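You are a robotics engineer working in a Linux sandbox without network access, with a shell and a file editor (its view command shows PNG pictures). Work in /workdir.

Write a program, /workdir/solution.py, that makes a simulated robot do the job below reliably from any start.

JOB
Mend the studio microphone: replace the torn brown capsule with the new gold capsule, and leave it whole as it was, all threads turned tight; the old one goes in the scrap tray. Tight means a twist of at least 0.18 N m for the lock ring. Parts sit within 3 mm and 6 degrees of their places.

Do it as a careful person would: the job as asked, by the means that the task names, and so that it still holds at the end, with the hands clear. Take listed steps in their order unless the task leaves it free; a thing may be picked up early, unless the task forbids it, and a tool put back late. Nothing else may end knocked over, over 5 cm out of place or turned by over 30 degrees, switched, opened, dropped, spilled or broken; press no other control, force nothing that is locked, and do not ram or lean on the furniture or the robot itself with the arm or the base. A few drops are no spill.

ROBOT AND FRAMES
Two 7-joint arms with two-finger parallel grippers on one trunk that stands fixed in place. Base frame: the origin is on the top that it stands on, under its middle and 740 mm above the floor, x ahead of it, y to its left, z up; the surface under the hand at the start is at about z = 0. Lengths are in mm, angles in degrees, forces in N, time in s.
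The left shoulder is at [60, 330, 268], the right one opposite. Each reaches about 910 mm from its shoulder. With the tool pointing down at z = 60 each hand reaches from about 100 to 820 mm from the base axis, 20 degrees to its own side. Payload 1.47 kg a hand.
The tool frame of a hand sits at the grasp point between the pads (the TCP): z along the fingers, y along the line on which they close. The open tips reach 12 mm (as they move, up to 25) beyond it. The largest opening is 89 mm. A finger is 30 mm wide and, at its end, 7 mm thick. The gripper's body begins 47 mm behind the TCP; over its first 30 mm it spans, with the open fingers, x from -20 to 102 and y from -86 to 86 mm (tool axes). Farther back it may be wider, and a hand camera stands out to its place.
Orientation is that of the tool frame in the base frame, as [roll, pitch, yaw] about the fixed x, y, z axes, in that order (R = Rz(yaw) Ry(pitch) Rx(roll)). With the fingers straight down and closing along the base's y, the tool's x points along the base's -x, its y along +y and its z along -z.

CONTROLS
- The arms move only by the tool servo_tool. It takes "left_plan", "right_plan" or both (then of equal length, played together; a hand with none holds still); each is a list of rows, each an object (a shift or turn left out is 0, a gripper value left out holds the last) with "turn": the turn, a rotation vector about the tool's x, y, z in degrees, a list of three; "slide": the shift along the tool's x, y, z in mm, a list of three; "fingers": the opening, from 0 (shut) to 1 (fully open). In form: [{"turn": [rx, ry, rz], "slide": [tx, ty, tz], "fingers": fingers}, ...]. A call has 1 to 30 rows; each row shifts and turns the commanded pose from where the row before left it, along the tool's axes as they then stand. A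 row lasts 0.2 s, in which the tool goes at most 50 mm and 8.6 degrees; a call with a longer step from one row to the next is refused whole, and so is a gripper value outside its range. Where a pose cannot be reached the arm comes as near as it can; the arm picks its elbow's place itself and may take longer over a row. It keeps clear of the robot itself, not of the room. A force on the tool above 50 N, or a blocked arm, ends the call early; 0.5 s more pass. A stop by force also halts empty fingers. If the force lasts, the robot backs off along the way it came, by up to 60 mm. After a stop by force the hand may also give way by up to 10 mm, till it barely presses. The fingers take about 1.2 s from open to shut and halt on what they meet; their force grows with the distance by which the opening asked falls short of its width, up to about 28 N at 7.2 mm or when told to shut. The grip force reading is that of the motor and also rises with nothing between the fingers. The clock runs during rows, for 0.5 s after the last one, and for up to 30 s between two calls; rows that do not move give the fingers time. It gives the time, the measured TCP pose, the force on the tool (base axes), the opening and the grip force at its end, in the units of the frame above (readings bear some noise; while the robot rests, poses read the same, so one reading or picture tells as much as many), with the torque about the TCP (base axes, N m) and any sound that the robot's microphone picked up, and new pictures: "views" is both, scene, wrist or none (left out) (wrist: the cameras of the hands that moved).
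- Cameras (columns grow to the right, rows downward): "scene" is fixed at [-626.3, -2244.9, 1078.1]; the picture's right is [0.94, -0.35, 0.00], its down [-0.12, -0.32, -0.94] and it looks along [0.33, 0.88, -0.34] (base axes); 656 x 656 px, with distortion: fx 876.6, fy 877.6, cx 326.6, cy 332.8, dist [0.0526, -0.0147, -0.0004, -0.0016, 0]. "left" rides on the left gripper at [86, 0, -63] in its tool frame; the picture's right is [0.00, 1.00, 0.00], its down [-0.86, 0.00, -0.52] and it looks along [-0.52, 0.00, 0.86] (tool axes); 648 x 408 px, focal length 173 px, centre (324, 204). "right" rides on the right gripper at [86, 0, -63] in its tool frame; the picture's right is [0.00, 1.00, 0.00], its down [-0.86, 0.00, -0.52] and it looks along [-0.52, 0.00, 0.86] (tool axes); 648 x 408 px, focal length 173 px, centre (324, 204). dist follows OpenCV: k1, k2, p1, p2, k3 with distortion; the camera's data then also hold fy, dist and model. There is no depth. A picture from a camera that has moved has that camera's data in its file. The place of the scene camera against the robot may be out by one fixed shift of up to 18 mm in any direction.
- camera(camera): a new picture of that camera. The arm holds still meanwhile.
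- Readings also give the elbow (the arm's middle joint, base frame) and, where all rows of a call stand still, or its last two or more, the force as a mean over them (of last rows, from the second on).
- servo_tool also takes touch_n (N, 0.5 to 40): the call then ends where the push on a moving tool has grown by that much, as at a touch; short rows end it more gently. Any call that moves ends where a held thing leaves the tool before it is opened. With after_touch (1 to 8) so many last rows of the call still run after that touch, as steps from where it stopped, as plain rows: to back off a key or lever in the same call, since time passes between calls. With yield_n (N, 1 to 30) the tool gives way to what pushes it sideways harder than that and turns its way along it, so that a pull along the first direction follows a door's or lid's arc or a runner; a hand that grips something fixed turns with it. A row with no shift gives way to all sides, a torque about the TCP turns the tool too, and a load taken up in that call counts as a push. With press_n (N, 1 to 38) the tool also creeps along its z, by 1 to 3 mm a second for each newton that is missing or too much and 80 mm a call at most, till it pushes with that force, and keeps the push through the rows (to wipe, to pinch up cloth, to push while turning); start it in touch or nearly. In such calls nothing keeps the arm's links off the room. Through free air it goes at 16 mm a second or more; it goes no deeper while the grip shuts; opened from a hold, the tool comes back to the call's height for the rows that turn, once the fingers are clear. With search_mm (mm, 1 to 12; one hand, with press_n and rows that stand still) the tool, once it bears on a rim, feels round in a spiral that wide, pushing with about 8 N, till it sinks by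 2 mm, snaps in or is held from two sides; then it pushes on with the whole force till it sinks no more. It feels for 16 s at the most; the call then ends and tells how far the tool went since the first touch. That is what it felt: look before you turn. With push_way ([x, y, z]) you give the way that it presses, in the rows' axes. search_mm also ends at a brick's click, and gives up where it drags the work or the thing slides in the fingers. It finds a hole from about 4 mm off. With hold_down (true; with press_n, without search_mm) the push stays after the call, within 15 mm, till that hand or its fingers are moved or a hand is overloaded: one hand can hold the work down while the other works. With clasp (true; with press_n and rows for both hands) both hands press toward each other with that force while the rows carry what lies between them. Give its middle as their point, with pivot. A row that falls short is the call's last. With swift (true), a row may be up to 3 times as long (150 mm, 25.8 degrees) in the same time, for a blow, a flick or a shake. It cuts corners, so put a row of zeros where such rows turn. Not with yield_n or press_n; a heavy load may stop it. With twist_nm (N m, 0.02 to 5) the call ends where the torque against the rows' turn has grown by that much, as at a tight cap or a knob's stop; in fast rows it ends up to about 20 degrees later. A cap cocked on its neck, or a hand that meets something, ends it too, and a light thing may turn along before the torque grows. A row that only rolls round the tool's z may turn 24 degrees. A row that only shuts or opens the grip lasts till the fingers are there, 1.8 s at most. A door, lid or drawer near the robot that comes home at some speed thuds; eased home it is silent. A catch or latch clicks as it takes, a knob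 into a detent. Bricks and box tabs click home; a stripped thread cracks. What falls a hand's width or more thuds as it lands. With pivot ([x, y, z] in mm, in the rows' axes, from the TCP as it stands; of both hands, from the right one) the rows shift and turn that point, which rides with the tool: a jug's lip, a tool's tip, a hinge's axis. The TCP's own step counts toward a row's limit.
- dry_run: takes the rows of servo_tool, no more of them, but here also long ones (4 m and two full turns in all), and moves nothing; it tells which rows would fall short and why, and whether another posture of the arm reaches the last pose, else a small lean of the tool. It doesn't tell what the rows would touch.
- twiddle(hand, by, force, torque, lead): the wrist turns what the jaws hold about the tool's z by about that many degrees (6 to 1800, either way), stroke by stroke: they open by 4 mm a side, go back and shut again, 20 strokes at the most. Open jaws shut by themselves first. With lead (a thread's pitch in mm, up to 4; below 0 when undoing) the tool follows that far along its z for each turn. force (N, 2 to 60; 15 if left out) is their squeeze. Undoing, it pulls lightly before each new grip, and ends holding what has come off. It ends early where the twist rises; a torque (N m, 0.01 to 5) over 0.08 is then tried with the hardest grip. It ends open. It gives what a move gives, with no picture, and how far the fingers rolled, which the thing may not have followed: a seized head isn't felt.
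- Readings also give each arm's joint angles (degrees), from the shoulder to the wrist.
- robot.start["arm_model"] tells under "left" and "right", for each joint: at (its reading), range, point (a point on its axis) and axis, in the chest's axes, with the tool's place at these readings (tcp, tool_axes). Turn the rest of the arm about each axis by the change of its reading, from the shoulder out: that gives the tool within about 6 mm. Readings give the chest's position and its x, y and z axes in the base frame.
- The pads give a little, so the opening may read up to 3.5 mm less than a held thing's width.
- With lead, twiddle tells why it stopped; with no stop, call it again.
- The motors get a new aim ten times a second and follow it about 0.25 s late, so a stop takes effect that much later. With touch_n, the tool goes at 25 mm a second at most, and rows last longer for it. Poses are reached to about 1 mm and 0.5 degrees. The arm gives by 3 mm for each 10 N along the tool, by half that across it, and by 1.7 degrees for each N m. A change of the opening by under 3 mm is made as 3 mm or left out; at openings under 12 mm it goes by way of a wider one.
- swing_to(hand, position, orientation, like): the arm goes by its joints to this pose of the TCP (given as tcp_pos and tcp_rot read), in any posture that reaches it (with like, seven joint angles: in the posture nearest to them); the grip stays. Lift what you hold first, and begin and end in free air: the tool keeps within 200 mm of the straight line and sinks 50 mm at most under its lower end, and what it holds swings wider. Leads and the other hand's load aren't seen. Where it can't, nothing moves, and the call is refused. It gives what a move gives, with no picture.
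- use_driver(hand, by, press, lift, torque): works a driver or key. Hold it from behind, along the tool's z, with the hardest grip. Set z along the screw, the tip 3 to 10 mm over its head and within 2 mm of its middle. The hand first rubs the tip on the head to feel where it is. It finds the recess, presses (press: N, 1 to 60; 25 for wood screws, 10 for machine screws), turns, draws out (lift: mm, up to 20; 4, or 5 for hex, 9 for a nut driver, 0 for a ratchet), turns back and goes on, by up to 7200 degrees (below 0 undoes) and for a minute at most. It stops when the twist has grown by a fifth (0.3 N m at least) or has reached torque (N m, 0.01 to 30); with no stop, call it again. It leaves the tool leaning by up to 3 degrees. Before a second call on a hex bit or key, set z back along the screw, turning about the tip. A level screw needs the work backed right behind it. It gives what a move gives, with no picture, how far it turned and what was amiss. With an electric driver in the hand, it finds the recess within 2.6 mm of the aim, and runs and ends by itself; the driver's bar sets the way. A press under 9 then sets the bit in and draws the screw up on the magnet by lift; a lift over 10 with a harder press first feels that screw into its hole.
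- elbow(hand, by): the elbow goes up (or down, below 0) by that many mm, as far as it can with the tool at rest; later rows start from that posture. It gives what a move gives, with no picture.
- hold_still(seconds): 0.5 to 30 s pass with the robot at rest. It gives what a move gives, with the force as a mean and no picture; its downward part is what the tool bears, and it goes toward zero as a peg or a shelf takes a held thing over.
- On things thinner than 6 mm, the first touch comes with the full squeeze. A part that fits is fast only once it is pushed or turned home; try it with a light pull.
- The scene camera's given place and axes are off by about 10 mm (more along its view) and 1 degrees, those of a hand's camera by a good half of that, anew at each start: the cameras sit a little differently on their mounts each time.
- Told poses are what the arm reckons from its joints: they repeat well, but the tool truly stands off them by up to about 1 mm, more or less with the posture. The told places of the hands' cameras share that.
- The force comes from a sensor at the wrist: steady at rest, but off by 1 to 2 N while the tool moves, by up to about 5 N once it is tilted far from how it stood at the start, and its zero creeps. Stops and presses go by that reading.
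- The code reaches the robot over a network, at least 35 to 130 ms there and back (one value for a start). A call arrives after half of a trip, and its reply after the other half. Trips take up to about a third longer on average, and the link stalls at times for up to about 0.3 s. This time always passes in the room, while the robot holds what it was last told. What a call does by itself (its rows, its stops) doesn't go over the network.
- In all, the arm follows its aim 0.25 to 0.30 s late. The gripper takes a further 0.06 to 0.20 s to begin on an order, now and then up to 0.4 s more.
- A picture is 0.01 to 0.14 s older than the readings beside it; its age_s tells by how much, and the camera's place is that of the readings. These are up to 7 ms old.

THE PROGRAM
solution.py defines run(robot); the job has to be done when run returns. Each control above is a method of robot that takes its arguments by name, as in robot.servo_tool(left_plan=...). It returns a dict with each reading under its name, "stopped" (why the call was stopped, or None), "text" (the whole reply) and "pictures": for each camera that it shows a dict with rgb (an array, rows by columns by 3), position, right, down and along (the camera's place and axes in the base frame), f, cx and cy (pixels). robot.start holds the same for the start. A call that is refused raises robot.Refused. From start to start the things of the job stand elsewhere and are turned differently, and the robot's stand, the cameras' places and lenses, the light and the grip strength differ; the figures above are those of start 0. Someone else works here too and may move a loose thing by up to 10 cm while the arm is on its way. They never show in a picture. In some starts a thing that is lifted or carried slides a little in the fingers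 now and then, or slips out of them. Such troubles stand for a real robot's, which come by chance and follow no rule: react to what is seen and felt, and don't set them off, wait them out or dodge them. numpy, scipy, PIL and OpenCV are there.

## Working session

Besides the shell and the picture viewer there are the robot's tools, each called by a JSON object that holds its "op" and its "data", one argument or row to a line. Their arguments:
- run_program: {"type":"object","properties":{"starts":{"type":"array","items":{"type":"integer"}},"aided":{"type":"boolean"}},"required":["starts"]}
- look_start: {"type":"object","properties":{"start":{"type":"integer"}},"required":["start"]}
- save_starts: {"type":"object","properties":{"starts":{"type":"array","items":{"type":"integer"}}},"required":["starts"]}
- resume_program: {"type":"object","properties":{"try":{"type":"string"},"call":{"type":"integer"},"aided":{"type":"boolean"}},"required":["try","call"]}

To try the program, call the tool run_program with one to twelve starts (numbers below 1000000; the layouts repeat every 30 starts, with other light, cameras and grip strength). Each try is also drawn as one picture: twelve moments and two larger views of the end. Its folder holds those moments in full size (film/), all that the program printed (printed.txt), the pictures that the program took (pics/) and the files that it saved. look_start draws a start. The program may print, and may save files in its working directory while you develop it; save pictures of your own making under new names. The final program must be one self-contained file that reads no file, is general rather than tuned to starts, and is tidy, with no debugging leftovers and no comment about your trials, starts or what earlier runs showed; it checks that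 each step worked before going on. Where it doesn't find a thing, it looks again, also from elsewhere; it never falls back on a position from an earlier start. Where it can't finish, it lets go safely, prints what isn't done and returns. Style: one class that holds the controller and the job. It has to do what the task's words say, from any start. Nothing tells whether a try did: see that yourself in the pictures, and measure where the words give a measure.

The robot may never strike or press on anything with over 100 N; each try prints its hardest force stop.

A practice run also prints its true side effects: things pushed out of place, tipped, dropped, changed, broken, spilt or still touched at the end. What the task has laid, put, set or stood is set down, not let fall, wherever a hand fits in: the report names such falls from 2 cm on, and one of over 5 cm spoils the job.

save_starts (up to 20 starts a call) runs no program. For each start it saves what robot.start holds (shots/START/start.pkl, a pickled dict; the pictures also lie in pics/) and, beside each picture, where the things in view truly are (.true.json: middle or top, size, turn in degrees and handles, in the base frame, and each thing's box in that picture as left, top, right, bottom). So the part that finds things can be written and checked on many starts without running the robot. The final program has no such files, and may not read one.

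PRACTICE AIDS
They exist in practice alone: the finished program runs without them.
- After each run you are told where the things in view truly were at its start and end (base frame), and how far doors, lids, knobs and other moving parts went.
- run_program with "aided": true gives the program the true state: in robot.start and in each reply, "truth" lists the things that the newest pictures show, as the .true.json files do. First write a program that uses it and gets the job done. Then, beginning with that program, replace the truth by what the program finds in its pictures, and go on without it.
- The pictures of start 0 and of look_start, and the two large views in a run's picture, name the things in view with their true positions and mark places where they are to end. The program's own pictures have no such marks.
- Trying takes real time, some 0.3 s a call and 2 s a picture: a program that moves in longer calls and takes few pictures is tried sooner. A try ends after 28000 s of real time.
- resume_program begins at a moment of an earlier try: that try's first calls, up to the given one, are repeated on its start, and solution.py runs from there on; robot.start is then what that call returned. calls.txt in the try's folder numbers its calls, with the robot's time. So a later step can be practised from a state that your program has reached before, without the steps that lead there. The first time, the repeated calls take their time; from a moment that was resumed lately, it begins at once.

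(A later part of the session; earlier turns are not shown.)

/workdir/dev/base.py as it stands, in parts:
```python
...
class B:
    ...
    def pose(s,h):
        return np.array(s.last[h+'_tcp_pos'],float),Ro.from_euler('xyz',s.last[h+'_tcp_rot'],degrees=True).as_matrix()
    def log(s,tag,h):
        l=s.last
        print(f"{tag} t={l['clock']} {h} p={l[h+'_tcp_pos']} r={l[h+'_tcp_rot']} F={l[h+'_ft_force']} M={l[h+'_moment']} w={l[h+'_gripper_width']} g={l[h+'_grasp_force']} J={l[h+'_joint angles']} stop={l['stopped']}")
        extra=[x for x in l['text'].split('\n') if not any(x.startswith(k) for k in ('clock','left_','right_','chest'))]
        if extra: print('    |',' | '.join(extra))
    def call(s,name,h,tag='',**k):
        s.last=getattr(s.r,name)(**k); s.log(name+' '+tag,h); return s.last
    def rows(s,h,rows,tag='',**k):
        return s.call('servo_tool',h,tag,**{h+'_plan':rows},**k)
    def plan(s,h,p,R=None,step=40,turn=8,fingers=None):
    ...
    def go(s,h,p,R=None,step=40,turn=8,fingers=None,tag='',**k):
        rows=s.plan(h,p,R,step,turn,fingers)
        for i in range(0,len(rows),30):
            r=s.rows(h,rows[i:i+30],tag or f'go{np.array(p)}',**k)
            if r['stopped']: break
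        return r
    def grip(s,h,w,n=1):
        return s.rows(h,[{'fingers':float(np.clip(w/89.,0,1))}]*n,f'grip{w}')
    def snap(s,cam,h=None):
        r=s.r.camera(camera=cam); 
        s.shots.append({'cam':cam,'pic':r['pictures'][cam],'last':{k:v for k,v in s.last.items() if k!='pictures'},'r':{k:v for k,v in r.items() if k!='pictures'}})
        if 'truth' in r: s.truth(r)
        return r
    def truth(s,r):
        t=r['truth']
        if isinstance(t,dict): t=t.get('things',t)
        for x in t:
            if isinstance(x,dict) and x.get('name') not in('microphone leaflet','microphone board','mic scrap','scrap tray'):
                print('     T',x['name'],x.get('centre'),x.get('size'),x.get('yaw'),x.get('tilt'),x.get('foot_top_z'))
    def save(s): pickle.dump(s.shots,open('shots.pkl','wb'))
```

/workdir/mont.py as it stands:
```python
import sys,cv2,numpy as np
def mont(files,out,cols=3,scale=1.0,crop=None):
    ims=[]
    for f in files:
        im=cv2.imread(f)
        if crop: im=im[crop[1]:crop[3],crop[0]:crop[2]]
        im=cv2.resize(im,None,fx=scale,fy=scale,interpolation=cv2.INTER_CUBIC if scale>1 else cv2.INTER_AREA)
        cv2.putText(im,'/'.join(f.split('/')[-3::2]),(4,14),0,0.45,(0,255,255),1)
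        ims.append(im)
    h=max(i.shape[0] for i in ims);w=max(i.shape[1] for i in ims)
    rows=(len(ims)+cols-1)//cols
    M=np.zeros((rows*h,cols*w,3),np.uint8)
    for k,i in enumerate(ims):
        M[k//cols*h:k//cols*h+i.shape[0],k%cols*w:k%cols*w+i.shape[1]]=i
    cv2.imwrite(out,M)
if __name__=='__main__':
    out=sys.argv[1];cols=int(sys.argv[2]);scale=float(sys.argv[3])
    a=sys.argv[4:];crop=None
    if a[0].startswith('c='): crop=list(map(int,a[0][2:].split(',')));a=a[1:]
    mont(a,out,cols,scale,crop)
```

```bash
cd /workdir; ls runs/003_start8 runs/003_start8/pics; grep -v "     T" runs/003_start8/printed.txt | cut -c1-420; cat runs/003_start8/calls.txt | head -20 | cut -c1-200
```

```text
runs/003_start8:
calls.txt
film
film.png
pics
printed.txt
shots.pkl
solution.py

runs/003_start8/pics:
000_left.json
000_left.png
000_right.json
000_right.png
000_scene.json
000_scene.png
003_right.json
003_right.png
006_right.json
006_right.png
008_right.json
008_right.png
010_right.json
010_right.png
012_right.json
012_right.png
015_right.json
015_right.png
017_right.json
017_right.png
019_right.json
019_right.png
021_right.json
021_right.png
024_right.json
024_right.png
025_scene.json
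025_scene.png
027_right.json
027_right.png
033_scene.json
033_scene.png
035_right.json
035_right.png
036_scene.json
036_scene.png
041_right.json
041_right.png
046_right.json
046_right.png
047_scene.json
047_scene.png
[{'name': 'head basket', 'centre': [305.0, 80.0, 185.0], 'size': [49.0, 49.0, 66.0], 'yaw': -90.0, 'tilt': 0, 'foot_top_z': [152.0, 218.0]}, {'name': 'windscreen', 'centre': [305.0, 80.0, 199.0], 'size': [58.0, 58.0, 73.0], 'yaw': -90.0, 'tilt': 0, 'foot_top_z': [162.0, 235.0]}, {'name': 'new gold capsule', 'centre': [325.0, 210.0, 44.0], 'size': [28.0, 8.0, 43.0], 'yaw': -90.0, 'tilt': 0, 'foot_top_z': [22.0, 65.0]}
servo_tool go[300 400 380] t=1.6 left p=[299.2, 400.4, 379.9] r=[-179.9, 0.2, -180.0] F=[0.2, -0.1, 0.2] M=[0.02, 0.03, -0.01] w=88.8 g=0.0 J=[59.1, -63.6, -32.7, 124.4, -31.4, 111.6, -149.6] stop=None
    | left joints allow a turn about the tool's z of: [80.0, -360.0]
servo_tool go[305  80 330] t=4.2 right p=[305.4, 79.4, 329.6] r=[-180.0, 0.0, -180.0] F=[-0.2, -0.2, 0.0] M=[0.02, -0.03, 0.0] w=88.8 g=0.1 J=[57.7, -0.4, 1.3, 100.7, 0.0, 79.7, -120.9] stop=None
    | right joints allow a turn about the tool's z of: [290.0, -50.0]
dict_keys(['stopped', 'text', 'taken', 'truth', 'pictures']) taken
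servo_tool grip70 t=6.2 right p=[305.2, 79.5, 329.6] r=[-180.0, 0.0, -180.0] F=[-0.1, -0.1, 0.0] M=[0.02, -0.02, 0.0] w=70.0 g=0.0 J=[57.7, -0.4, 1.4, 100.7, 0.0, 79.7, -120.9] stop=None
    | right joints allow a turn about the tool's z of: [290.0, -50.0]
servo_tool grip58 t=7.5 right p=[305.5, 79.6, 329.6] r=[-180.0, 0.0, -180.0] F=[-0.1, 0.1, 0.1] M=[-0.01, -0.01, 0.0] w=58.0 g=0.0 J=[57.7, -0.4, 1.4, 100.6, 0.0, 79.7, -120.9] stop=None
    | right joints allow a turn about the tool's z of: [290.0, -50.0]
servo_tool grip44 t=8.8 right p=[305.5, 79.6, 329.6] r=[-180.0, 0.0, -180.0] F=[0.0, 0.1, 0.0] M=[-0.01, 0.0, 0.0] w=44.0 g=0.0 J=[57.7, -0.4, 1.4, 100.6, 0.0, 79.7, -120.9] stop=None
    | right joints allow a turn about the tool's z of: [290.0, -50.0]
servo_tool grip28 t=10.1 right p=[305.5, 79.6, 329.5] r=[-180.0, 0.0, -180.0] F=[-0.1, 0.0, 0.1] M=[0.0, -0.02, 0.0] w=28.0 g=0.2 J=[57.7, -0.4, 1.4, 100.6, 0.0, 79.7, -120.9] stop=None
    | right joints allow a turn about the tool's z of: [290.0, -50.0]
servo_tool grip8 t=11.3 right p=[305.5, 79.6, 329.5] r=[-180.0, 0.0, -180.0] F=[0.0, -0.1, 0.0] M=[0.01, -0.01, 0.0] w=8.1 g=0.1 J=[57.7, -0.4, 1.4, 100.7, 0.0, 79.7, -120.9] stop=None
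    | right joints allow a turn about the tool's z of: [290.0, -50.0]
servo_tool grip0 t=12.4 right p=[305.5, 79.6, 329.5] r=[-180.0, 0.0, -180.0] F=[0.0, 0.1, 0.1] M=[-0.02, 0.0, 0.0] w=0.0 g=23.0 J=[57.7, -0.4, 1.4, 100.7, 0.0, 79.7, -120.9] stop=None
    | right joints allow a turn about the tool's z of: [290.0, -50.0]
servo_tool grip89 t=14.5 right p=[305.5, 79.6, 329.3] r=[-180.0, 0.0, -180.0] F=[-0.1, 0.2, 0.2] M=[-0.03, -0.02, 0.0] w=88.8 g=0.0 J=[57.7, -0.4, 1.4, 100.7, 0.0, 79.7, -120.9] stop=None
    | right joints allow a turn about the tool's z of: [290.0, -50.0]
servo_tool go[305  80 250] t=15.6 right p=[305.3, 80.0, 250.7] r=[-180.0, 0.0, -180.0] F=[-0.2, -0.1, -0.1] M=[0.03, -0.03, 0.01] w=88.8 g=0.1 J=[57.0, 0.8, 2.1, 112.3, -0.1, 67.0, -120.8] stop=None
    | right joints allow a turn about the tool's z of: [290.0, -50.0]
servo_tool go[305  80 205] t=18.1 right p=[305.1, 80.3, 204.5] r=[-180.0, 0.0, -180.0] F=[-0.2, -0.1, 0.1] M=[0.0, -0.03, 0.0] w=88.8 g=0.1 J=[56.7, 2.9, 2.5, 117.5, -0.2, 59.6, -120.7] stop=None
    | right joints allow a turn about the tool's z of: [290.0, -50.0]
servo_tool grip52 t=20.6 right p=[305.2, 80.3, 204.7] r=[-179.9, 0.0, -180.0] F=[-0.2, -0.2, 0.6] M=[-0.03, -0.01, 0.0] w=55.2 g=10.8 J=[56.7, 2.9, 2.5, 117.4, -0.2, 59.8, -120.7] stop=None
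    | right joints allow a turn about the tool's z of: [290.0, -50.0]
servo_tool lift t=21.8 right p=[304.7, 79.5, 205.7] r=[-179.7, -0.2, -180.0] F=[2.0, 3.8, -8.8] M=[-0.02, -0.01, 0.0] w=54.9 g=10.1 J=[56.6, 3.0, 2.6, 117.2, -0.2, 60.3, -120.7] stop=None
    | right joints allow a turn about the tool's z of: [290.0, -50.0]
servo_tool lift t=23.0 right p=[303.4, 78.3, 207.3] r=[-179.6, -0.3, -180.0] F=[1.8, 3.1, -15.8] M=[0.19, -0.08, -0.03] w=55.2 g=10.2 J=[56.6, 2.6, 2.6, 117.3, -0.1, 60.6, -120.7] stop=None
    | right joints allow a turn about the tool's z of: [290.0, -50.0]
servo_tool lift t=24.2 right p=[303.5, 78.2, 211.4] r=[-179.6, -0.4, -180.0] F=[1.4, 2.7, -17.5] M=[0.21, -0.05, -0.03] w=55.2 g=10.4 J=[56.5, 2.5, 2.7, 116.8, 0.0, 61.3, -120.8] stop=None
    | right joints allow a turn about the tool's z of: [290.0, -50.0]
servo_tool lift t=25.4 right p=[303.4, 78.0, 217.2] r=[-179.5, -0.4, -180.0] F=[1.5, 2.6, -17.7] M=[0.2, -0.03, -0.03] w=55.2 g=10.3 J=[56.5, 2.1, 2.7, 116.2, 0.0, 62.3, -120.8] stop=None
    | right joints allow a turn about the tool's z of: [290.0, -50.0]
servo_tool go[305  80 290] t=27.7 right p=[306.1, 81.8, 301.9] r=[179.4, 0.5, 180.0] F=[-0.1, 0.1, 0.1] M=[-0.01, -0.02, 0.0] w=52.4 g=1.0 J=[55.9, -0.6, 3.3, 105.6, -0.1, 74.3, -120.9] stop=None
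    | right joints allow a turn about the tool's z of: [290.0, -50.0]
servo_tool go[225 -60 290] t=30.2 right p=[224.7, -58.8, 291.8] r=[-179.9, -0.1, -179.9] F=[-0.2, 0.1, 0.0] M=[-0.01, -0.03, -0.01] w=52.4 g=1.6 J=[58.8, -31.7, -0.1, 135.5, 0.0, 76.4, -121.3] stop=None
    | right joints allow a turn about the tool's z of: [350.0, -120.0]
servo_tool go[225 -60  75] t=32.0 right p=[225.3, -61.1, 74.1] r=[-179.7, -0.2, -180.0] F=[-0.2, -0.2, -0.2] M=[0.02, -0.03, 0.0] w=52.4 g=1.3 J=[58.5, -12.3, -0.1, 159.1, 0.1, 33.6, -121.7] stop=None
    | right joints allow a turn about the tool's z of: [340.0, -60.0]
servo_tool go[225 -60  45] t=33.8 right p=[225.5, -60.4, 63.8] r=[179.9, 0.2, -179.9] F=[-0.2, 0.2, 0.0] M=[-0.03, -0.03, 0.0] w=52.4 g=1.3 J=[58.4, -10.5, 0.1, 159.9, -0.2, 30.4, -121.3] stop=stopped in row 6 (right hand): the force on the tool changed by as much as was asked; the commanded pose now lies on the row's line, as far along as the tool got
    | right joints allow a turn about the tool's z of: [340.0, -60.0] | stopped in row 6 (right hand): the force on the tool changed by as much as was asked; the commanded pose now lies on the row's line, as far along as the tool got
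servo_tool grip89 t=36.0 right p=[226.1, -61.1, 64.0] r=[179.9, 0.2, -179.9] F=[-0.1, 0.1, 0.0] M=[-0.01, -0.02, 0.0] w=88.8 g=0.2 J=[58.4, -10.6, 0.0, 159.9, -0.3, 30.4, -121.4] stop=None
    | right joints allow a turn about the tool's z of: [340.0, -60.0]
servo_tool go[225 -60 290] t=37.8 right p=[224.0, -61.4, 289.3] r=[179.8, 0.1, 179.5] F=[-0.3, 0.1, 0.1] M=[-0.01, -0.04, -0.01] w=88.8 g=0.1 J=[58.2, -32.5, 0.2, 136.5, 0.2, 75.8, -121.1] stop=None
    | right joints allow a turn about the tool's z of: [350.0, -120.0]
servo_tool go[305  80 260] t=39.4 right p=[304.4, 81.7, 259.7] r=[-179.7, -0.3, -179.9] F=[-0.3, -0.1, 0.0] M=[0.02, -0.05, 0.0] w=88.8 g=0.1 J=[57.9, 1.0, 1.4, 110.4, 0.1, 69.0, -120.8] stop=None
    | right joints allow a turn about the tool's z of: [290.0, -50.0]
1 1.6 s servo_tool
2 4.2 s servo_tool
3 4.2 s camera
4 6.2 s servo_tool
5 6.3 s camera
6 7.5 s servo_tool
7 7.6 s camera
8 8.8 s servo_tool
9 8.8 s camera
10 10.1 s servo_tool
11 10.1 s camera
12 11.3 s servo_tool
13 11.4 s camera
14 12.4 s servo_tool
15 12.5 s camera
16 14.5 s servo_tool
17 14.5 s camera
18 15.6 s servo_tool
19 15.6 s camera
20 18.1 s servo_tool
```

View /workdir/runs/003_start8/film.png

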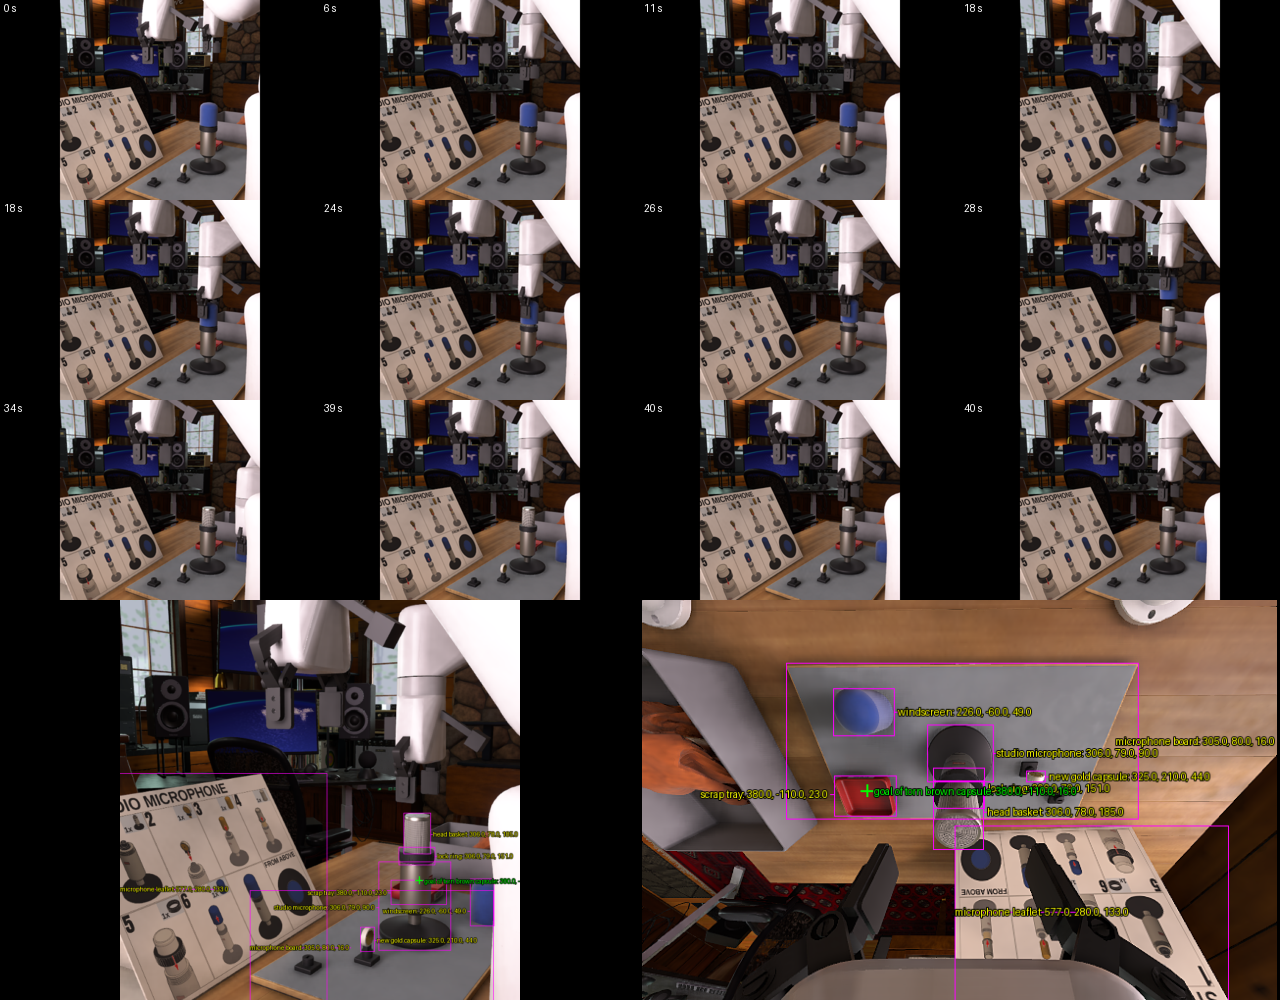

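```bash
cd /workdir; grep "     T" runs/003_start8/printed.txt | grep -E "windscreen|studio" | tail -22 ; R=runs/003_start8/pics; python3 mont.py v/a.png 4 2 c=400,130,640,600 $R/025_scene.png $R/033_scene.png $R/036_scene.png $R/047_scene.png; python3 mont.py v/b.png 3 1 $R/0{03,08,12,17,21,27,35,41,46}_right.png
```

```text
     T windscreen [305.0, 80.0, 199.0] [58.0, 58.0, 73.0] -90.0 0 [162.0, 235.0]
     T studio microphone [305.0, 80.0, 90.0] [120.0, 120.0, 156.0] -90.0 0 [12.0, 168.0]
     T windscreen [305.0, 80.0, 199.0] [58.0, 58.0, 73.0] -90.0 0 [162.0, 235.0]
     T studio microphone [305.0, 80.0, 90.0] [120.0, 120.0, 156.0] -90.0 0 [12.0, 168.0]
     T windscreen [305.0, 80.0, 199.0] [58.0, 58.0, 73.0] -90.0 0 [162.0, 235.0]
     T studio microphone [305.0, 80.0, 90.0] [120.0, 120.0, 156.0] -90.0 0 [12.0, 168.0]
     T windscreen [305.0, 80.0, 199.0] [58.0, 58.0, 73.0] -90.0 0 [162.0, 235.0]
     T studio microphone [305.0, 80.0, 90.0] [120.0, 120.0, 156.0] -90.0 0 [12.0, 168.0]
     T windscreen [305.0, 80.0, 199.0] [58.0, 58.0, 73.0] -90.0 0 [162.0, 235.0]
     T studio microphone [305.0, 80.0, 90.0] [120.0, 120.0, 156.0] -90.0 0 [12.0, 168.0]
     T windscreen [303.0, 78.0, 211.0] [58.0, 58.0, 73.0] -90.0 0 [174.0, 248.0]
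     T studio microphone [304.0, 79.0, 91.0] [120.0, 120.0, 156.0] -90.0 1 [12.0, 170.0]
     T windscreen [308.0, 82.0, 285.0] [58.0, 58.0, 73.0] -89.0 4 [247.0, 324.0]
     T studio microphone [306.0, 79.0, 90.0] [120.0, 120.0, 156.0] -90.0 0 [12.0, 168.0]
     T windscreen [308.0, 82.0, 285.0] [58.0, 58.0, 73.0] -89.0 4 [247.0, 324.0]
     T studio microphone [306.0, 79.0, 90.0] [120.0, 120.0, 156.0] -90.0 0 [12.0, 168.0]
     T windscreen [226.0, -60.0, 49.0] [58.0, 58.0, 73.0] -89.0 0 [13.0, 86.0]
     T studio microphone [306.0, 79.0, 90.0] [120.0, 120.0, 156.0] -90.0 0 [12.0, 168.0]
     T windscreen [226.0, -60.0, 49.0] [58.0, 58.0, 73.0] -89.0 0 [12.0, 85.0]
     T studio microphone [306.0, 79.0, 90.0] [120.0, 120.0, 156.0] -90.0 0 [12.0, 168.0]
     T windscreen [226.0, -60.0, 49.0] [58.0, 58.0, 73.0] -89.0 0 [12.0, 85.0]
     T studio microphone [306.0, 79.0, 90.0] [120.0, 120.0, 156.0] -90.0 0 [12.0, 168.0]
```

View /workdir/v/a.png

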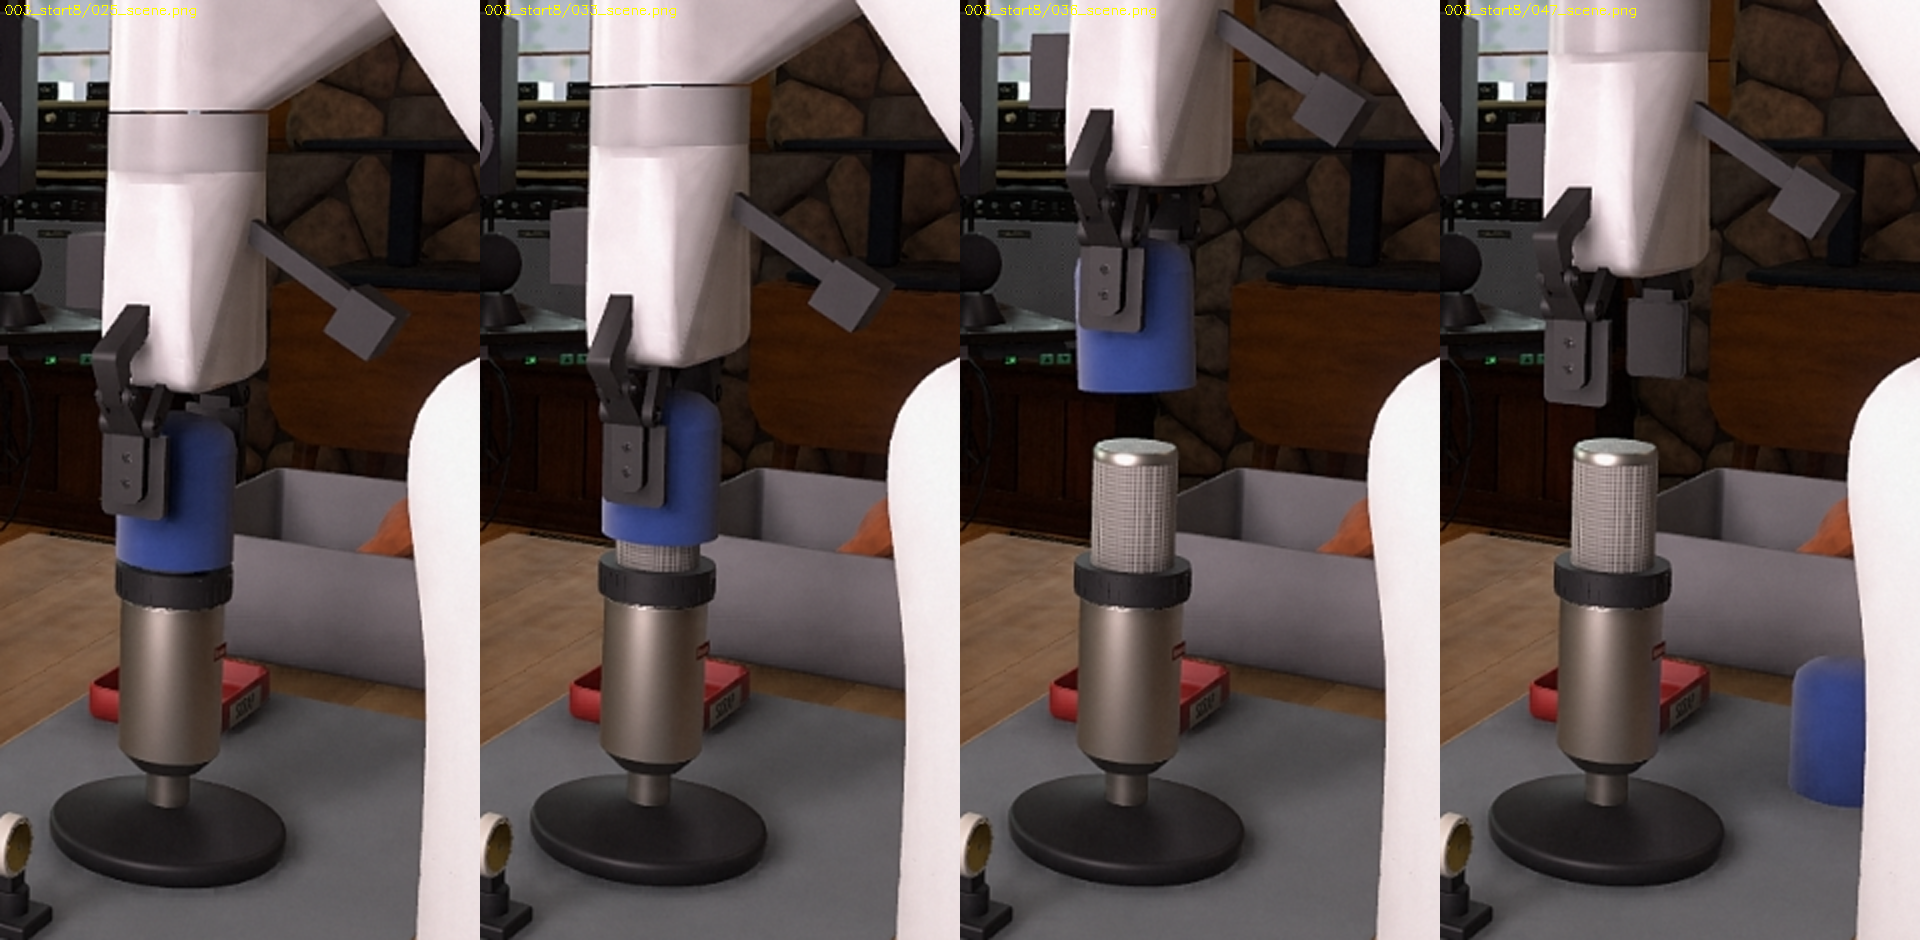

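View /workdir/v/b.png

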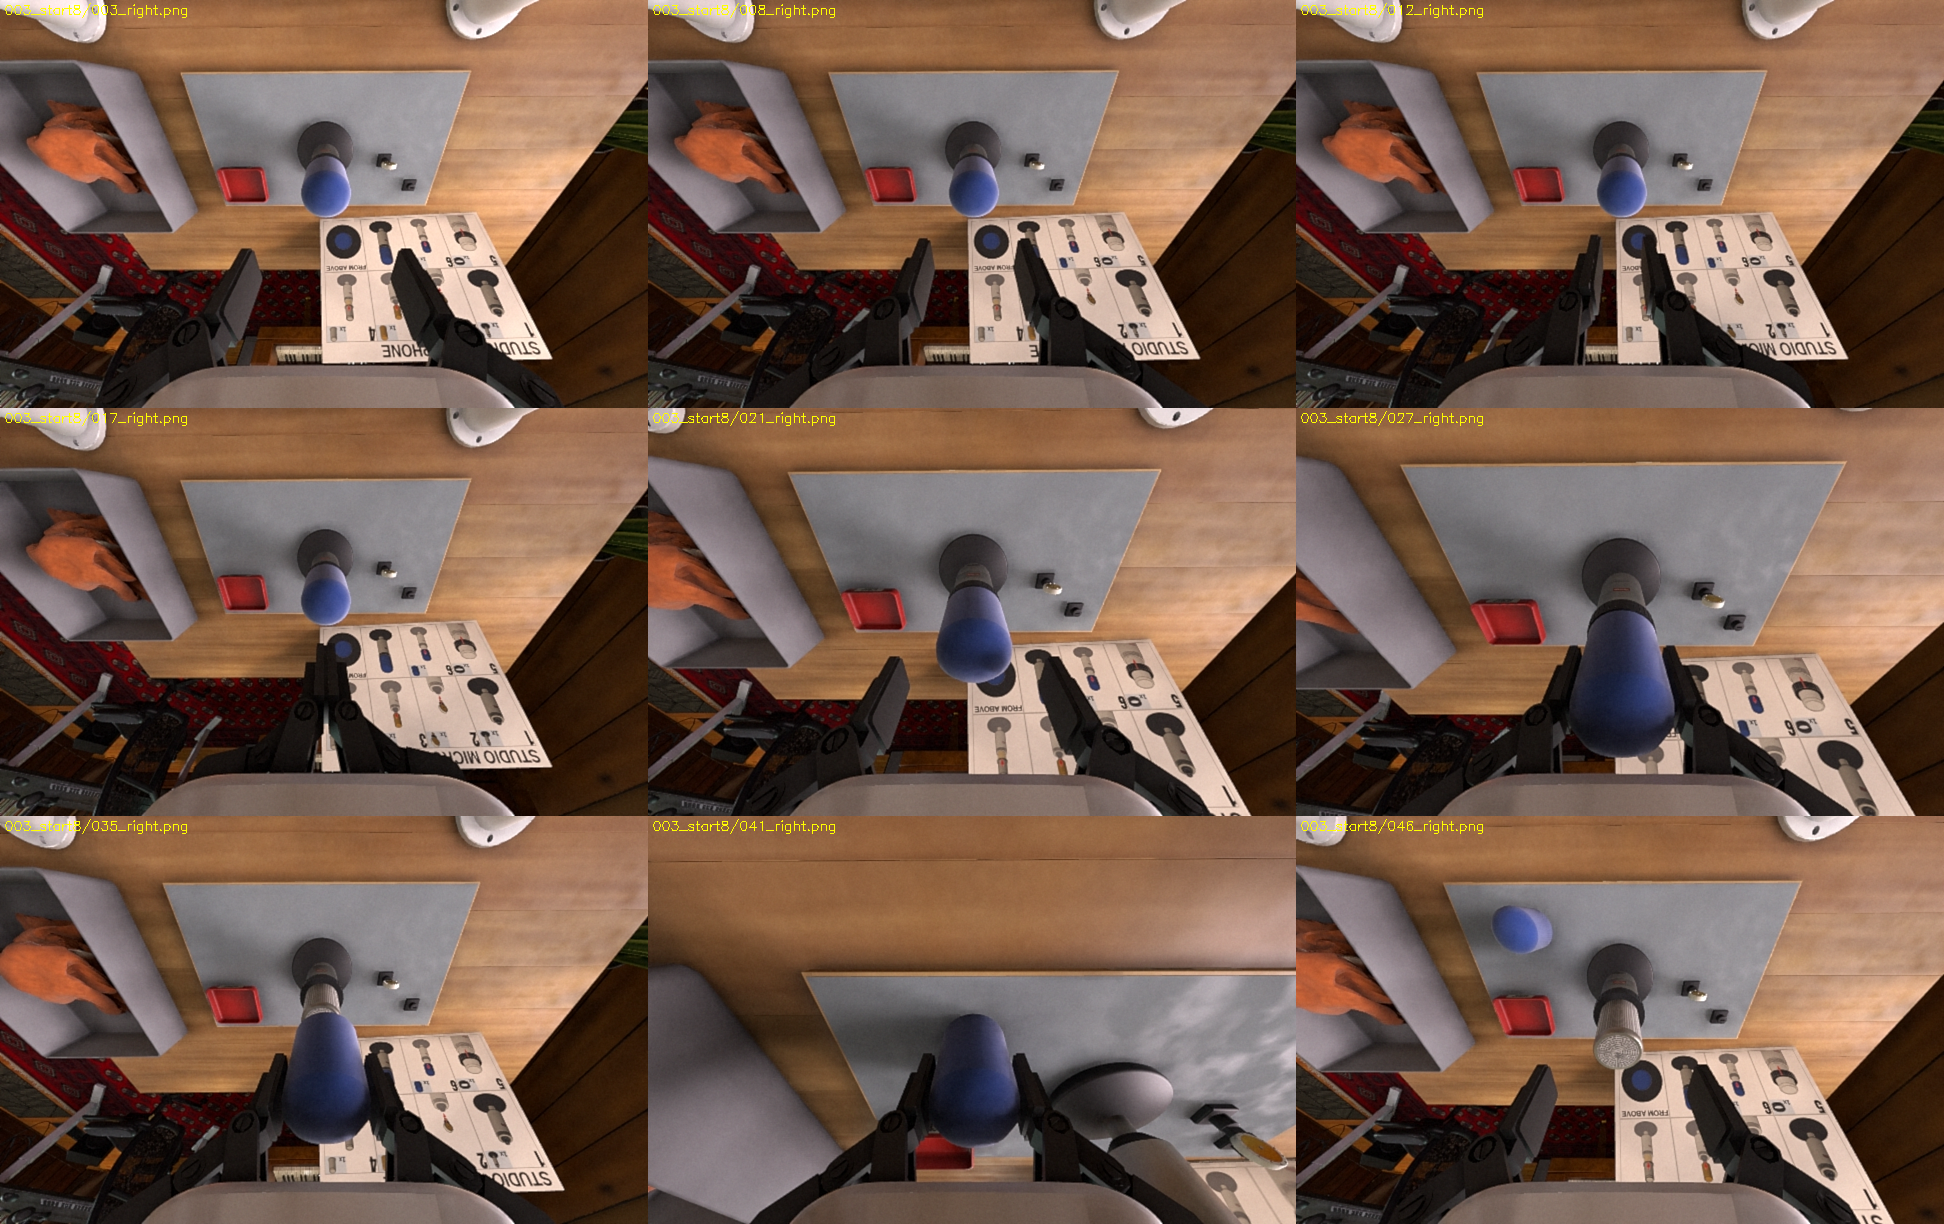

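```bash
cd /workdir; cat > dev/kin.py <<'E'
import pickle,numpy as np
from scipy.spatial.transform import Rotation as Ro
from scipy.optimize import least_squares
np.set_printoptions(precision=0,suppress=True,linewidth=200)
AM=pickle.load(open('/workdir/shots/0/start.pkl','rb'))['arm_model']
DOWN=np.diag([-1.,1.,-1.])
def Rz(a): return Ro.from_euler('z',a,degrees=True).as_matrix()
def Ry(a): return Ro.from_euler('y',a,degrees=True).as_matrix()
def fk(h,q):
    m=AM[h];R=np.eye(3);t=np.zeros(3);pts=[]
    for i in range(7):
        p=np.array(m['point'][i]);a=np.array(m['axis'][i]);a=a/np.linalg.norm(a)
        pts.append(R@p+t+[0,0,268])
        r=Ro.from_rotvec(a*(q[i]-m['at'][i]),degrees=True).as_matrix()
        t=t+R@(p-r@p);R=R@r
    return R@np.array(m['tcp'])+t+[0,0,268],R@np.array(m['tool_axes']).T,np.array(pts)
def ik(h,p,R,q0,w=0.02):
    lo,hi=np.array(AM[h]['range']).T
    def f(q):
        a,b,_=fk(h,q)
        return np.r_[a-p,Ro.from_matrix(R.T@b).as_rotvec(degrees=True)*3,w*(q-q0)]
    r=least_squares(f,np.clip(q0,lo+3,hi-3),bounds=(lo+2,hi-2))
    return r.x,np.linalg.norm(r.fun[:6])
if __name__=='__main__':
  for y in (-20,80,180):
    for a in (30,45,60,75,90):
      for q7 in (-150,150):
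        p=35;R=Rz(a)@Ry(p-90)@DOWN
        q,e=ik('right',np.array([305,y,80.])-10*np.array([np.cos(np.radians(a)),np.sin(np.radians(a)),0]),R,np.array([55,-10,0,150,0,-10,q7]))
        P=fk('right',q)[2]
        print(y,a,q,round(e,1),'elbow',P[3],'wrist',P[5])
  for x,y in [(305,180),(215,275),(215,380),(250,330),(280,330),(325,310),(380,-210),(400,250)]:
    for yaw in (0,90,180):
        q,e=ik('left',np.array([x,y,40.]),Rz(yaw)@DOWN,np.array([np.degrees(np.arctan2(330-y,x-60)),-10,0,150,0,30,0]))
        P=fk('left',q)[2]
        print(x,y,yaw,q,round(e,1),'elbow',P[3],'wrist',P[5])
E
python3 dev/kin.py
```

```text
-20 30 [  80.   25.   -1.  168.   44.  -63. -169.] 0.0 elbow [  89. -161.  512.] wrist [  91. -160.  160.]
-20 30 [ 38.  34.  39. 164.  47. -78. 173.] 0.0 elbow [ 196. -183.  488.] wrist [  79. -140.  160.]
-20 45 [  66.   26.   -5.  172.   13.  -72. -173.] 0.0 elbow [ 135. -172.  509.] wrist [ 131. -208.  160.]
-20 45 [ 36.  29.  25. 171.  18. -75. 173.] 0.0 elbow [ 194. -205.  502.] wrist [ 118. -194.  160.]
-20 60 [  67.   29.  -27.  171.  -22.  -76. -173.] 0.0 elbow [ 153. -169.  501.] wrist [ 185. -246.  160.]
-20 60 [ 38.  26.   2. 172. -17. -72. 173.] 0.0 elbow [ 196. -221.  510.] wrist [ 169. -236.  160.]
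-20 75 [  65.   35.  -40.  163.  -50.  -78. -173.] 0.0 elbow [ 175. -163.  486.] wrist [ 248. -269.  160.]
-20 75 [ 133.  -55. -108.  173.   -1.  -40.  108.] 0.1 elbow [ 267. -477.  423.] wrist [ 177. -219.  202.]
-20 90 [  58.   38.  -42.  152.  -71.  -78. -173.] 0.1 elbow [ 202. -170.  475.] wrist [ 314. -275.  160.]
-20 90 [ 44.  -1. -11. 158. 105.  45.  27.] 0.1 elbow [  99. -306.  562.] wrist [ 270. -193.  277.]
80 30 [ 109.   31.  -23.  149.   54.  -44. -173.] 0.1 elbow [  17. -140.  493.] wrist [ 89. -56. 160.]
80 30 [ 76.  30.  10. 146.  58. -57. 173.] 0.0 elbow [  98. -142.  495.] wrist [ 79. -40. 160.]
80 45 [  83.   27.  -10.  157.   25.  -56. -173.] 0.0 elbow [  90. -153.  505.] wrist [ 131. -107.  160.]
80 45 [ 57.  28.  18. 155.  31. -61. 173.] 0.0 elbow [ 147. -168.  502.] wrist [118. -94. 160.]
80 60 [  71.   27.  -14.  159.   -5.  -61. -173.] 0.0 elbow [ 129. -165.  506.] wrist [ 185. -146.  160.]
80 60 [ 46.  27.  13. 159.   2. -60. 173.] 0.0 elbow [ 175. -194.  506.] wrist [ 169. -137.  160.]
80 75 [  60.   29.  -18.  155.  -35.  -61. -173.] 0.0 elbow [ 166. -178.  501.] wrist [ 248. -169.  160.]
80 75 [ 33.  27.  10. 156. -29. -55. 173.] 0.0 elbow [ 206. -224.  505.] wrist [ 230. -164.  160.]
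80 90 [  39.   30.   -7.  145.  -61.  -56. -173.] 0.0 elbow [ 215. -214.  494.] wrist [ 314. -175.  160.]
80 90 [  5.  33.  26. 148. -58. -42. 173.] 0.1 elbow [ 255. -289.  489.] wrist [ 296. -175.  160.]
180 30 [ 137.   54.  -56.  135.   37.  -16. -144.] 0.0 elbow [ -96. -124.  415.] wrist [113.  18. 171.]
180 30 [ 81.  39.   8. 122.  71. -51. 156.] 0.0 elbow [  89. -106.  462.] wrist [ 71.  81. 165.]
180 45 [  99.   35.  -21.  139.   33.  -41. -173.] 0.0 elbow [  45. -122.  480.] wrist [131.  -7. 160.]
180 45 [ 76.  34.   5. 136.  42. -48. 169.] 0.0 elbow [ 106. -129.  483.] wrist [114.  10. 160.]
180 60 [  78.   32.  -12.  143.    4.  -48. -173.] 0.0 elbow [ 110. -138.  490.] wrist [185. -46. 160.]
180 60 [ 60.  32.   9. 142.  12. -49. 173.] 0.0 elbow [ 151. -154.  490.] wrist [169. -36. 160.]
180 75 [  60.   32.   -6.  141.  -24.  -49. -173.] 0.0 elbow [ 165. -160.  489.] wrist [248. -69. 160.]
180 75 [ 42.  33.  15. 142. -16. -46. 173.] 0.0 elbow [ 200. -186.  488.] wrist [230. -64. 160.]
180 90 [  42.   35.    2.  132.  -54.  -46. -168.] 0.0 elbow [ 216. -186.  477.] wrist [321. -75. 161.]
180 90 [ 18.  39.  29. 135. -45. -35. 173.] 0.0 elbow [ 260. -238.  469.] wrist [296. -75. 160.]
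305 180 0 [  53.  -11.  -24.  166.  -11.   25. -141.] 0.0 elbow [ 70. 351. 565.] wrist [246. 228. 287.]
305 180 90 [ 39. -11.  -9. 166.  -4.  25. -56.] 0.0 elbow [ 63. 338. 566.] wrist [242. 223. 287.]
305 180 180 [ 27. -11.   5. 166.   2.  25.  30.] 0.0 elbow [ 56. 327. 566.] wrist [239. 218. 287.]
215 275 0 [  69. -114.  -89.  179.  -87.  116. -112.] 9.4 elbow [ 11. 599. 150.] wrist [202. 340. 290.]
215 275 90 [  69. -114.  -89.  179.  -87.  116.  -22.] 9.3 elbow [ 11. 599. 150.] wrist [202. 340. 290.]
215 275 180 [ -29. -114.   89.  179.   87.  116.  -29.] 9.3 elbow [-148.  152.  150.] wrist [164. 233. 290.]
215 380 0 [ -67. -114.   89.  179.   87.  116.  113.] 10.2 elbow [  3.  63. 150.] wrist [202. 316. 291.]
215 380 90 [  31. -114.  -89.  179.  -87.  116.  -59.] 10.2 elbow [-142.  514.  150.] wrist [167. 424. 291.]
215 380 180 [  31. -114.  -89.  179.  -87.  116.   31.] 10.2 elbow [-143.  514.  150.] wrist [167. 424. 291.]
250 330 0 [  43.  -63.  -70.  179.  -70.   63. -138.] 0.3 elbow [-92. 538. 417.] wrist [194. 381. 287.]
250 330 90 [ 43. -63. -70. 179. -70.  63. -48.] 0.3 elbow [-91. 537. 419.] wrist [194. 380. 287.]
250 330 180 [ 43. -62. -70. 179. -69.  63.  42.] 0.4 elbow [-91. 536. 420.] wrist [194. 380. 287.]
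280 330 0 [  26.  -30.  -38.  177.  -35.   32. -158.] 0.0 elbow [-26. 408. 542.] wrist [210. 359. 287.]
280 330 90 [ 13. -27. -20. 178. -19.  29. -78.] 0.0 elbow [-25. 368. 551.] wrist [206. 345. 287.]
280 330 180 [  0. -27.   0. 179.   0.  28.   0.] 0.0 elbow [-24. 330. 553.] wrist [204. 330. 287.]
325 310 0 [  34.  -17.  -36.  169.  -23.   27. -160.] 0.0 elbow [ 38. 382. 560.] wrist [254. 336. 287.]
325 310 90 [ 18. -15. -16. 170. -10.  25. -79.] 0.0 elbow [ 37. 353. 564.] wrist [250. 325. 287.]
325 310 180 [  4. -15.   1. 170.   0.  25.   4.] 0.0 elbow [ 35. 331. 565.] wrist [249. 315. 287.]
380 -210 0 [  46.   45.   18.   86.  -16.   52. -112.] 0.0 elbow [217. 146. 441.] wrist [ 352. -139.  287.]
380 -210 90 [ 56.  43.   5.  87.  -4.  50. -28.] 0.0 elbow [191. 130. 446.] wrist [ 344. -143.  287.]
380 -210 180 [66. 44. -9. 86.  8. 51. 55.] 0.0 elbow [164. 114. 445.] wrist [ 336. -148.  287.]
400 250 0 [  13.    0.    1.  154.   -0.   26. -167.] 0.1 elbow [112. 318. 561.] wrist [326. 267. 287.]
400 250 90 [ 13.   0.   0. 154.  -0.  26. -77.] 0.0 elbow [112. 318. 561.] wrist [326. 267. 287.]
400 250 180 [ 13.   0.  -0. 154.   0.  26.  13.] 0.0 elbow [112. 318. 561.] wrist [326. 267. 287.]
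```

```bash
cd /workdir; cat >> dev/base.py <<'E'
    def to(s,h,p,R=None,tol=0.3,**k):
        r=s.go(h,p,R,**k)
        if r['stopped']: return r
        for i in range(3):
            p0,R0=s.pose(h)
            a=0 if R is None else np.linalg.norm(Ro.from_matrix(R0.T@R).as_rotvec(degrees=True))
            if np.linalg.norm(p0-p)<tol and a<0.2: break
            r=s.rows(h,s.plan(h,p,R)+[{}],'trim')
        return r
    def by(s,h,d,n=1,still=0,tag='by',**k):
        R=s.pose(h)[1]
        return s.rows(h,[{'slide':list(map(float,R.T@np.array(d,float)/n))}]*n+[{}]*still,f'{tag}{d}',**k)
    def swing(s,h,p,R,like=None):
        k={} if like is None else {'like':list(map(float,like))}
        return s.call('swing_to',h,hand=h,position=list(map(float,p)),orientation=list(map(float,Ro.from_matrix(R).as_euler('xyz',degrees=True))),**k)
E
python3 - <<'E'
import re
s=open('/workdir/dev/base.py').read()
s=s.replace("""if not any(x.startswith(k) for k in ('clock','left_','right_','chest'))]""","""if not any(x.startswith(k) for k in ('clock','left_','right_','chest','left joints','right joints','stopped in'))]""")
s=s.replace("stop={l['stopped']}","stop={str(l['stopped'])[:110]}")
s=s.replace("""                print('     T',x['name'],x.get('centre'),x.get('size'),x.get('yaw'),x.get('tilt'),x.get('foot_top_z'))""","""                d=(x.get('centre'),x.get('size'),x.get('yaw'),x.get('tilt'),x.get('foot_top_z'))
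                if s.seen.get(x['name'])!=d and 'shirt' not in x['name']: print('     T',x['name'],*d)
                s.seen[x['name']]=d""")
s=s.replace("s.n=0","s.n=0; s.seen={}")
open('/workdir/dev/base.py','w').write(s)
E
cat > dev/e2.py <<'E'
def run(robot):
    b=B(robot); h='left'; o='right'; M=np.array([305,80,0.])
    try:
        a=70;p=35;R=Rz(a)@Ry(p-90)@DOWN;u=np.array([np.cos(np.radians(a)),np.sin(np.radians(a)),0])
        G=M+[0,0,84]-8*u
        b.swing(o,G-60*u+[0,0,130],R,like=[75,25,-30,150,-20,-60,-165])
        b.snap('scene')
        b.to(o,G-60*u+[0,0,10],R)
        b.to(o,G,R,step=10,touch_n=5)
        b.snap('scene'); b.snap(o)
        b.grip(o,0)
        b.call('hold_still',o,seconds=0.5)
        b.snap('scene')
        b.to(h,M+[0,0,290],DOWN); b.snap(h)
        b.to(h,M+[0,0,200],DOWN,step=15,touch_n=6)
        b.grip(h,52)
        for i in range(8):
            b.by(h,[0,0,4],2,2); b.log('   ',o)
        b.snap('scene')
        b.by(h,[0,0,60],4,2); b.snap('scene')
        S=M+[0,330,0]
        b.go(h,S+[0,0,290],DOWN)
        b.to(h,S+[0,0,60],DOWN)
        b.by(h,[0,0,-35],12,touch_n=2); b.snap(h)
        b.grip(h,75)
        b.go(h,S+[0,0,290],DOWN)
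        b.to(h,M+[0,0,240],DOWN); b.snap(h); b.snap('scene')
        b.grip(h,70)
        b.to(h,M+[0,0,180],DOWN,step=5,touch_n=4)
        b.by(h,[0,0,-15],10,touch_n=3)
        b.snap(h); b.snap('scene')
    finally: b.save()
E
cat dev/base.py dev/e2.py > solution.py
```

```text
(no output)
```

{"op": "run_program", "data": {
  "starts": [8],
  "aided": true
}}

```text
start 8: the program ran to its end; ended at 72 s after 56 calls; force stops 0; side effects: mic body is still touched; mic foam is still touched; picture: runs/004_start8/film.png
truly, at the start (base frame, mm): head basket middle [305.0, 80.0, 185.0], turned -90.0 degrees; windscreen middle [305.0, 80.0, 199.0], turned -90.0 degrees; new gold capsule middle [325.0, 210.0, 44.0], turned -90.0 degrees; lock ring middle [305.0, 80.0, 151.0], turned -90.0 degrees; mic scrap top [380.0, -110.0, 16.0], turned -90.0 degrees; microphone leaflet middle [577.0, 280.0, 133.0], turned -87.0 degrees; studio microphone middle [305.0, 80.0, 90.0], turned -90.0 degrees; scrap tray middle [380.0, -110.0, 23.0], turned -90.0 degrees; microphone board middle [305.0, 80.0, 16.0], turned -90.0 degrees
truly, at the end (base frame, mm): head basket middle [308.0, 82.0, 185.0], turned -84.0 degrees; windscreen middle [307.0, 81.0, 198.0], turned -111.0 degrees; new gold capsule middle [325.0, 210.0, 44.0], turned -90.0 degrees; lock ring middle [308.0, 82.0, 151.0], turned -84.0 degrees; studio microphone middle [308.0, 82.0, 90.0], turned -84.0 degrees; microphone board middle [305.0, 80.0, 16.0], turned -90.0 degrees; scrap tray middle [380.0, -110.0, 23.0], turned -90.0 degrees; microphone leaflet middle [577.0, 280.0, 133.0], turned -87.0 degrees
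-87.3, 164.4, -82.7, 73.3, -144.8] stop=None
servo_tool go[305. 410. 290.] t=59.4 left p=[305.0, 410.0, 290.2] r=[-179.9, 0.2, 180.0] F=[-0.1, -0.2, 0.3] M=[0.02, -0.02, -0.02] w=75.3 g=0.0 J=[54.3, -70.5, -39.7, 139.7, -38.1, 102.2, -150.7] stop=None
servo_tool go[305.  80. 240.] t=62.6 left p=[306.7, 80.8, 240.3] r=[-179.9, 0.0, 180.0] F=[-0.2, 0.1, -0.4] M=[-0.02, -0.03, -0.01] w=75.6 g=0.0 J=[82.2, -28.4, -32.1, 137.5, -15.8, 67.8, -120.6] stop=None
servo_tool trim t=63.6 left p=[304.9, 78.9, 240.6] r=[179.7, -0.2, -180.0] F=[-0.1, -0.1, 0.0] M=[0.01, -0.01, 0.0] w=75.6 g=0.0 J=[82.5, -28.0, -32.0, 137.1, -15.5, 68.2, -120.4] stop=None
servo_tool trim t=65.4 left p=[304.2, 80.5, 239.8] r=[-179.9, 0.0, 180.0] F=[-0.1, 0.3, 0.1] M=[-0.06, -0.03, -0.01] w=75.3 g=0.0 J=[82.2, -28.7, -31.8, 137.8, -15.8, 67.7, -120.2] stop=None
servo_tool trim t=66.4 left p=[305.0, 79.5, 239.7] r=[-179.9, 0.0, -179.9] F=[-0.1, 0.0, 0.0] M=[-0.02, -0.03, -0.01] w=75.3 g=0.1 J=[82.2, -28.5, -31.9, 137.7, -15.7, 67.6, -120.3] stop=None
     T head basket [307.0, 82.0, 185.0] [49.0, 49.0, 66.0] -84.0 0 [152.0, 218.0]
     T windscreen [307.0, 81.0, 199.0] [58.0, 58.0, 73.0] -111.0 0 [162.0, 235.0]
     T lock ring [307.0, 82.0, 151.0] [58.0, 58.0, 16.0] -84.0 0 [143.0, 159.0]
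     T studio microphone [307.0, 82.0, 90.0] [120.0, 120.0, 156.0] -84.0 0 [12.0, 168.0]
servo_tool grip70 t=67.8 left p=[305.0, 79.5, 239.6] r=[-179.9, 0.0, -179.9] F=[-0.2, 0.0, 0.0] M=[0.0, -0.03, -0.01] w=70.3 g=0.1 J=[82.2, -28.4, -31.9, 137.7, -15.7, 67.6, -120.3] stop=None
servo_tool go[305.  80. 180.] t=70.8 left p=[305.8, 79.5, 188.5] r=[-179.9, 0.0, 180.0] F=[0.2, 0.3, 0.7] M=[-0.02, 0.02, 0.0] w=70.3 g=0.1 J=[81.8, -24.8, -34.1, 143.8, -16.0, 58.1, -121.1] stop=stopped in row 12 (left hand): the force on the tool changed by as much as was asked; the commanded pose now l
servo_tool by[0, 0, -15] t=71.9 left p=[305.7, 79.6, 188.4] r=[-179.9, 0.0, 180.0] F=[-0.1, 0.1, 0.8] M=[0.01, 0.01, -0.01] w=70.3 g=0.1 J=[81.7, -24.8, -34.0, 143.8, -16.0, 58.1, -121.2] stop=stopped in row 3 (left hand): the force on the tool changed by as much as was asked; the commanded pose now li
     T head basket [308.0, 82.0, 185.0] [49.0, 49.0, 66.0] -84.0 0 [152.0, 218.0]
     T windscreen [307.0, 81.0, 198.0] [58.0, 58.0, 73.0] -111.0 0 [162.0, 235.0]
     T lock ring [308.0, 82.0, 151.0] [58.0, 58.0, 16.0] -84.0 0 [143.0, 159.0]
     T studio microphone [308.0, 82.0, 90.0] [120.0, 120.0, 156.0] -84.0 0 [12.0, 168.0]
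```

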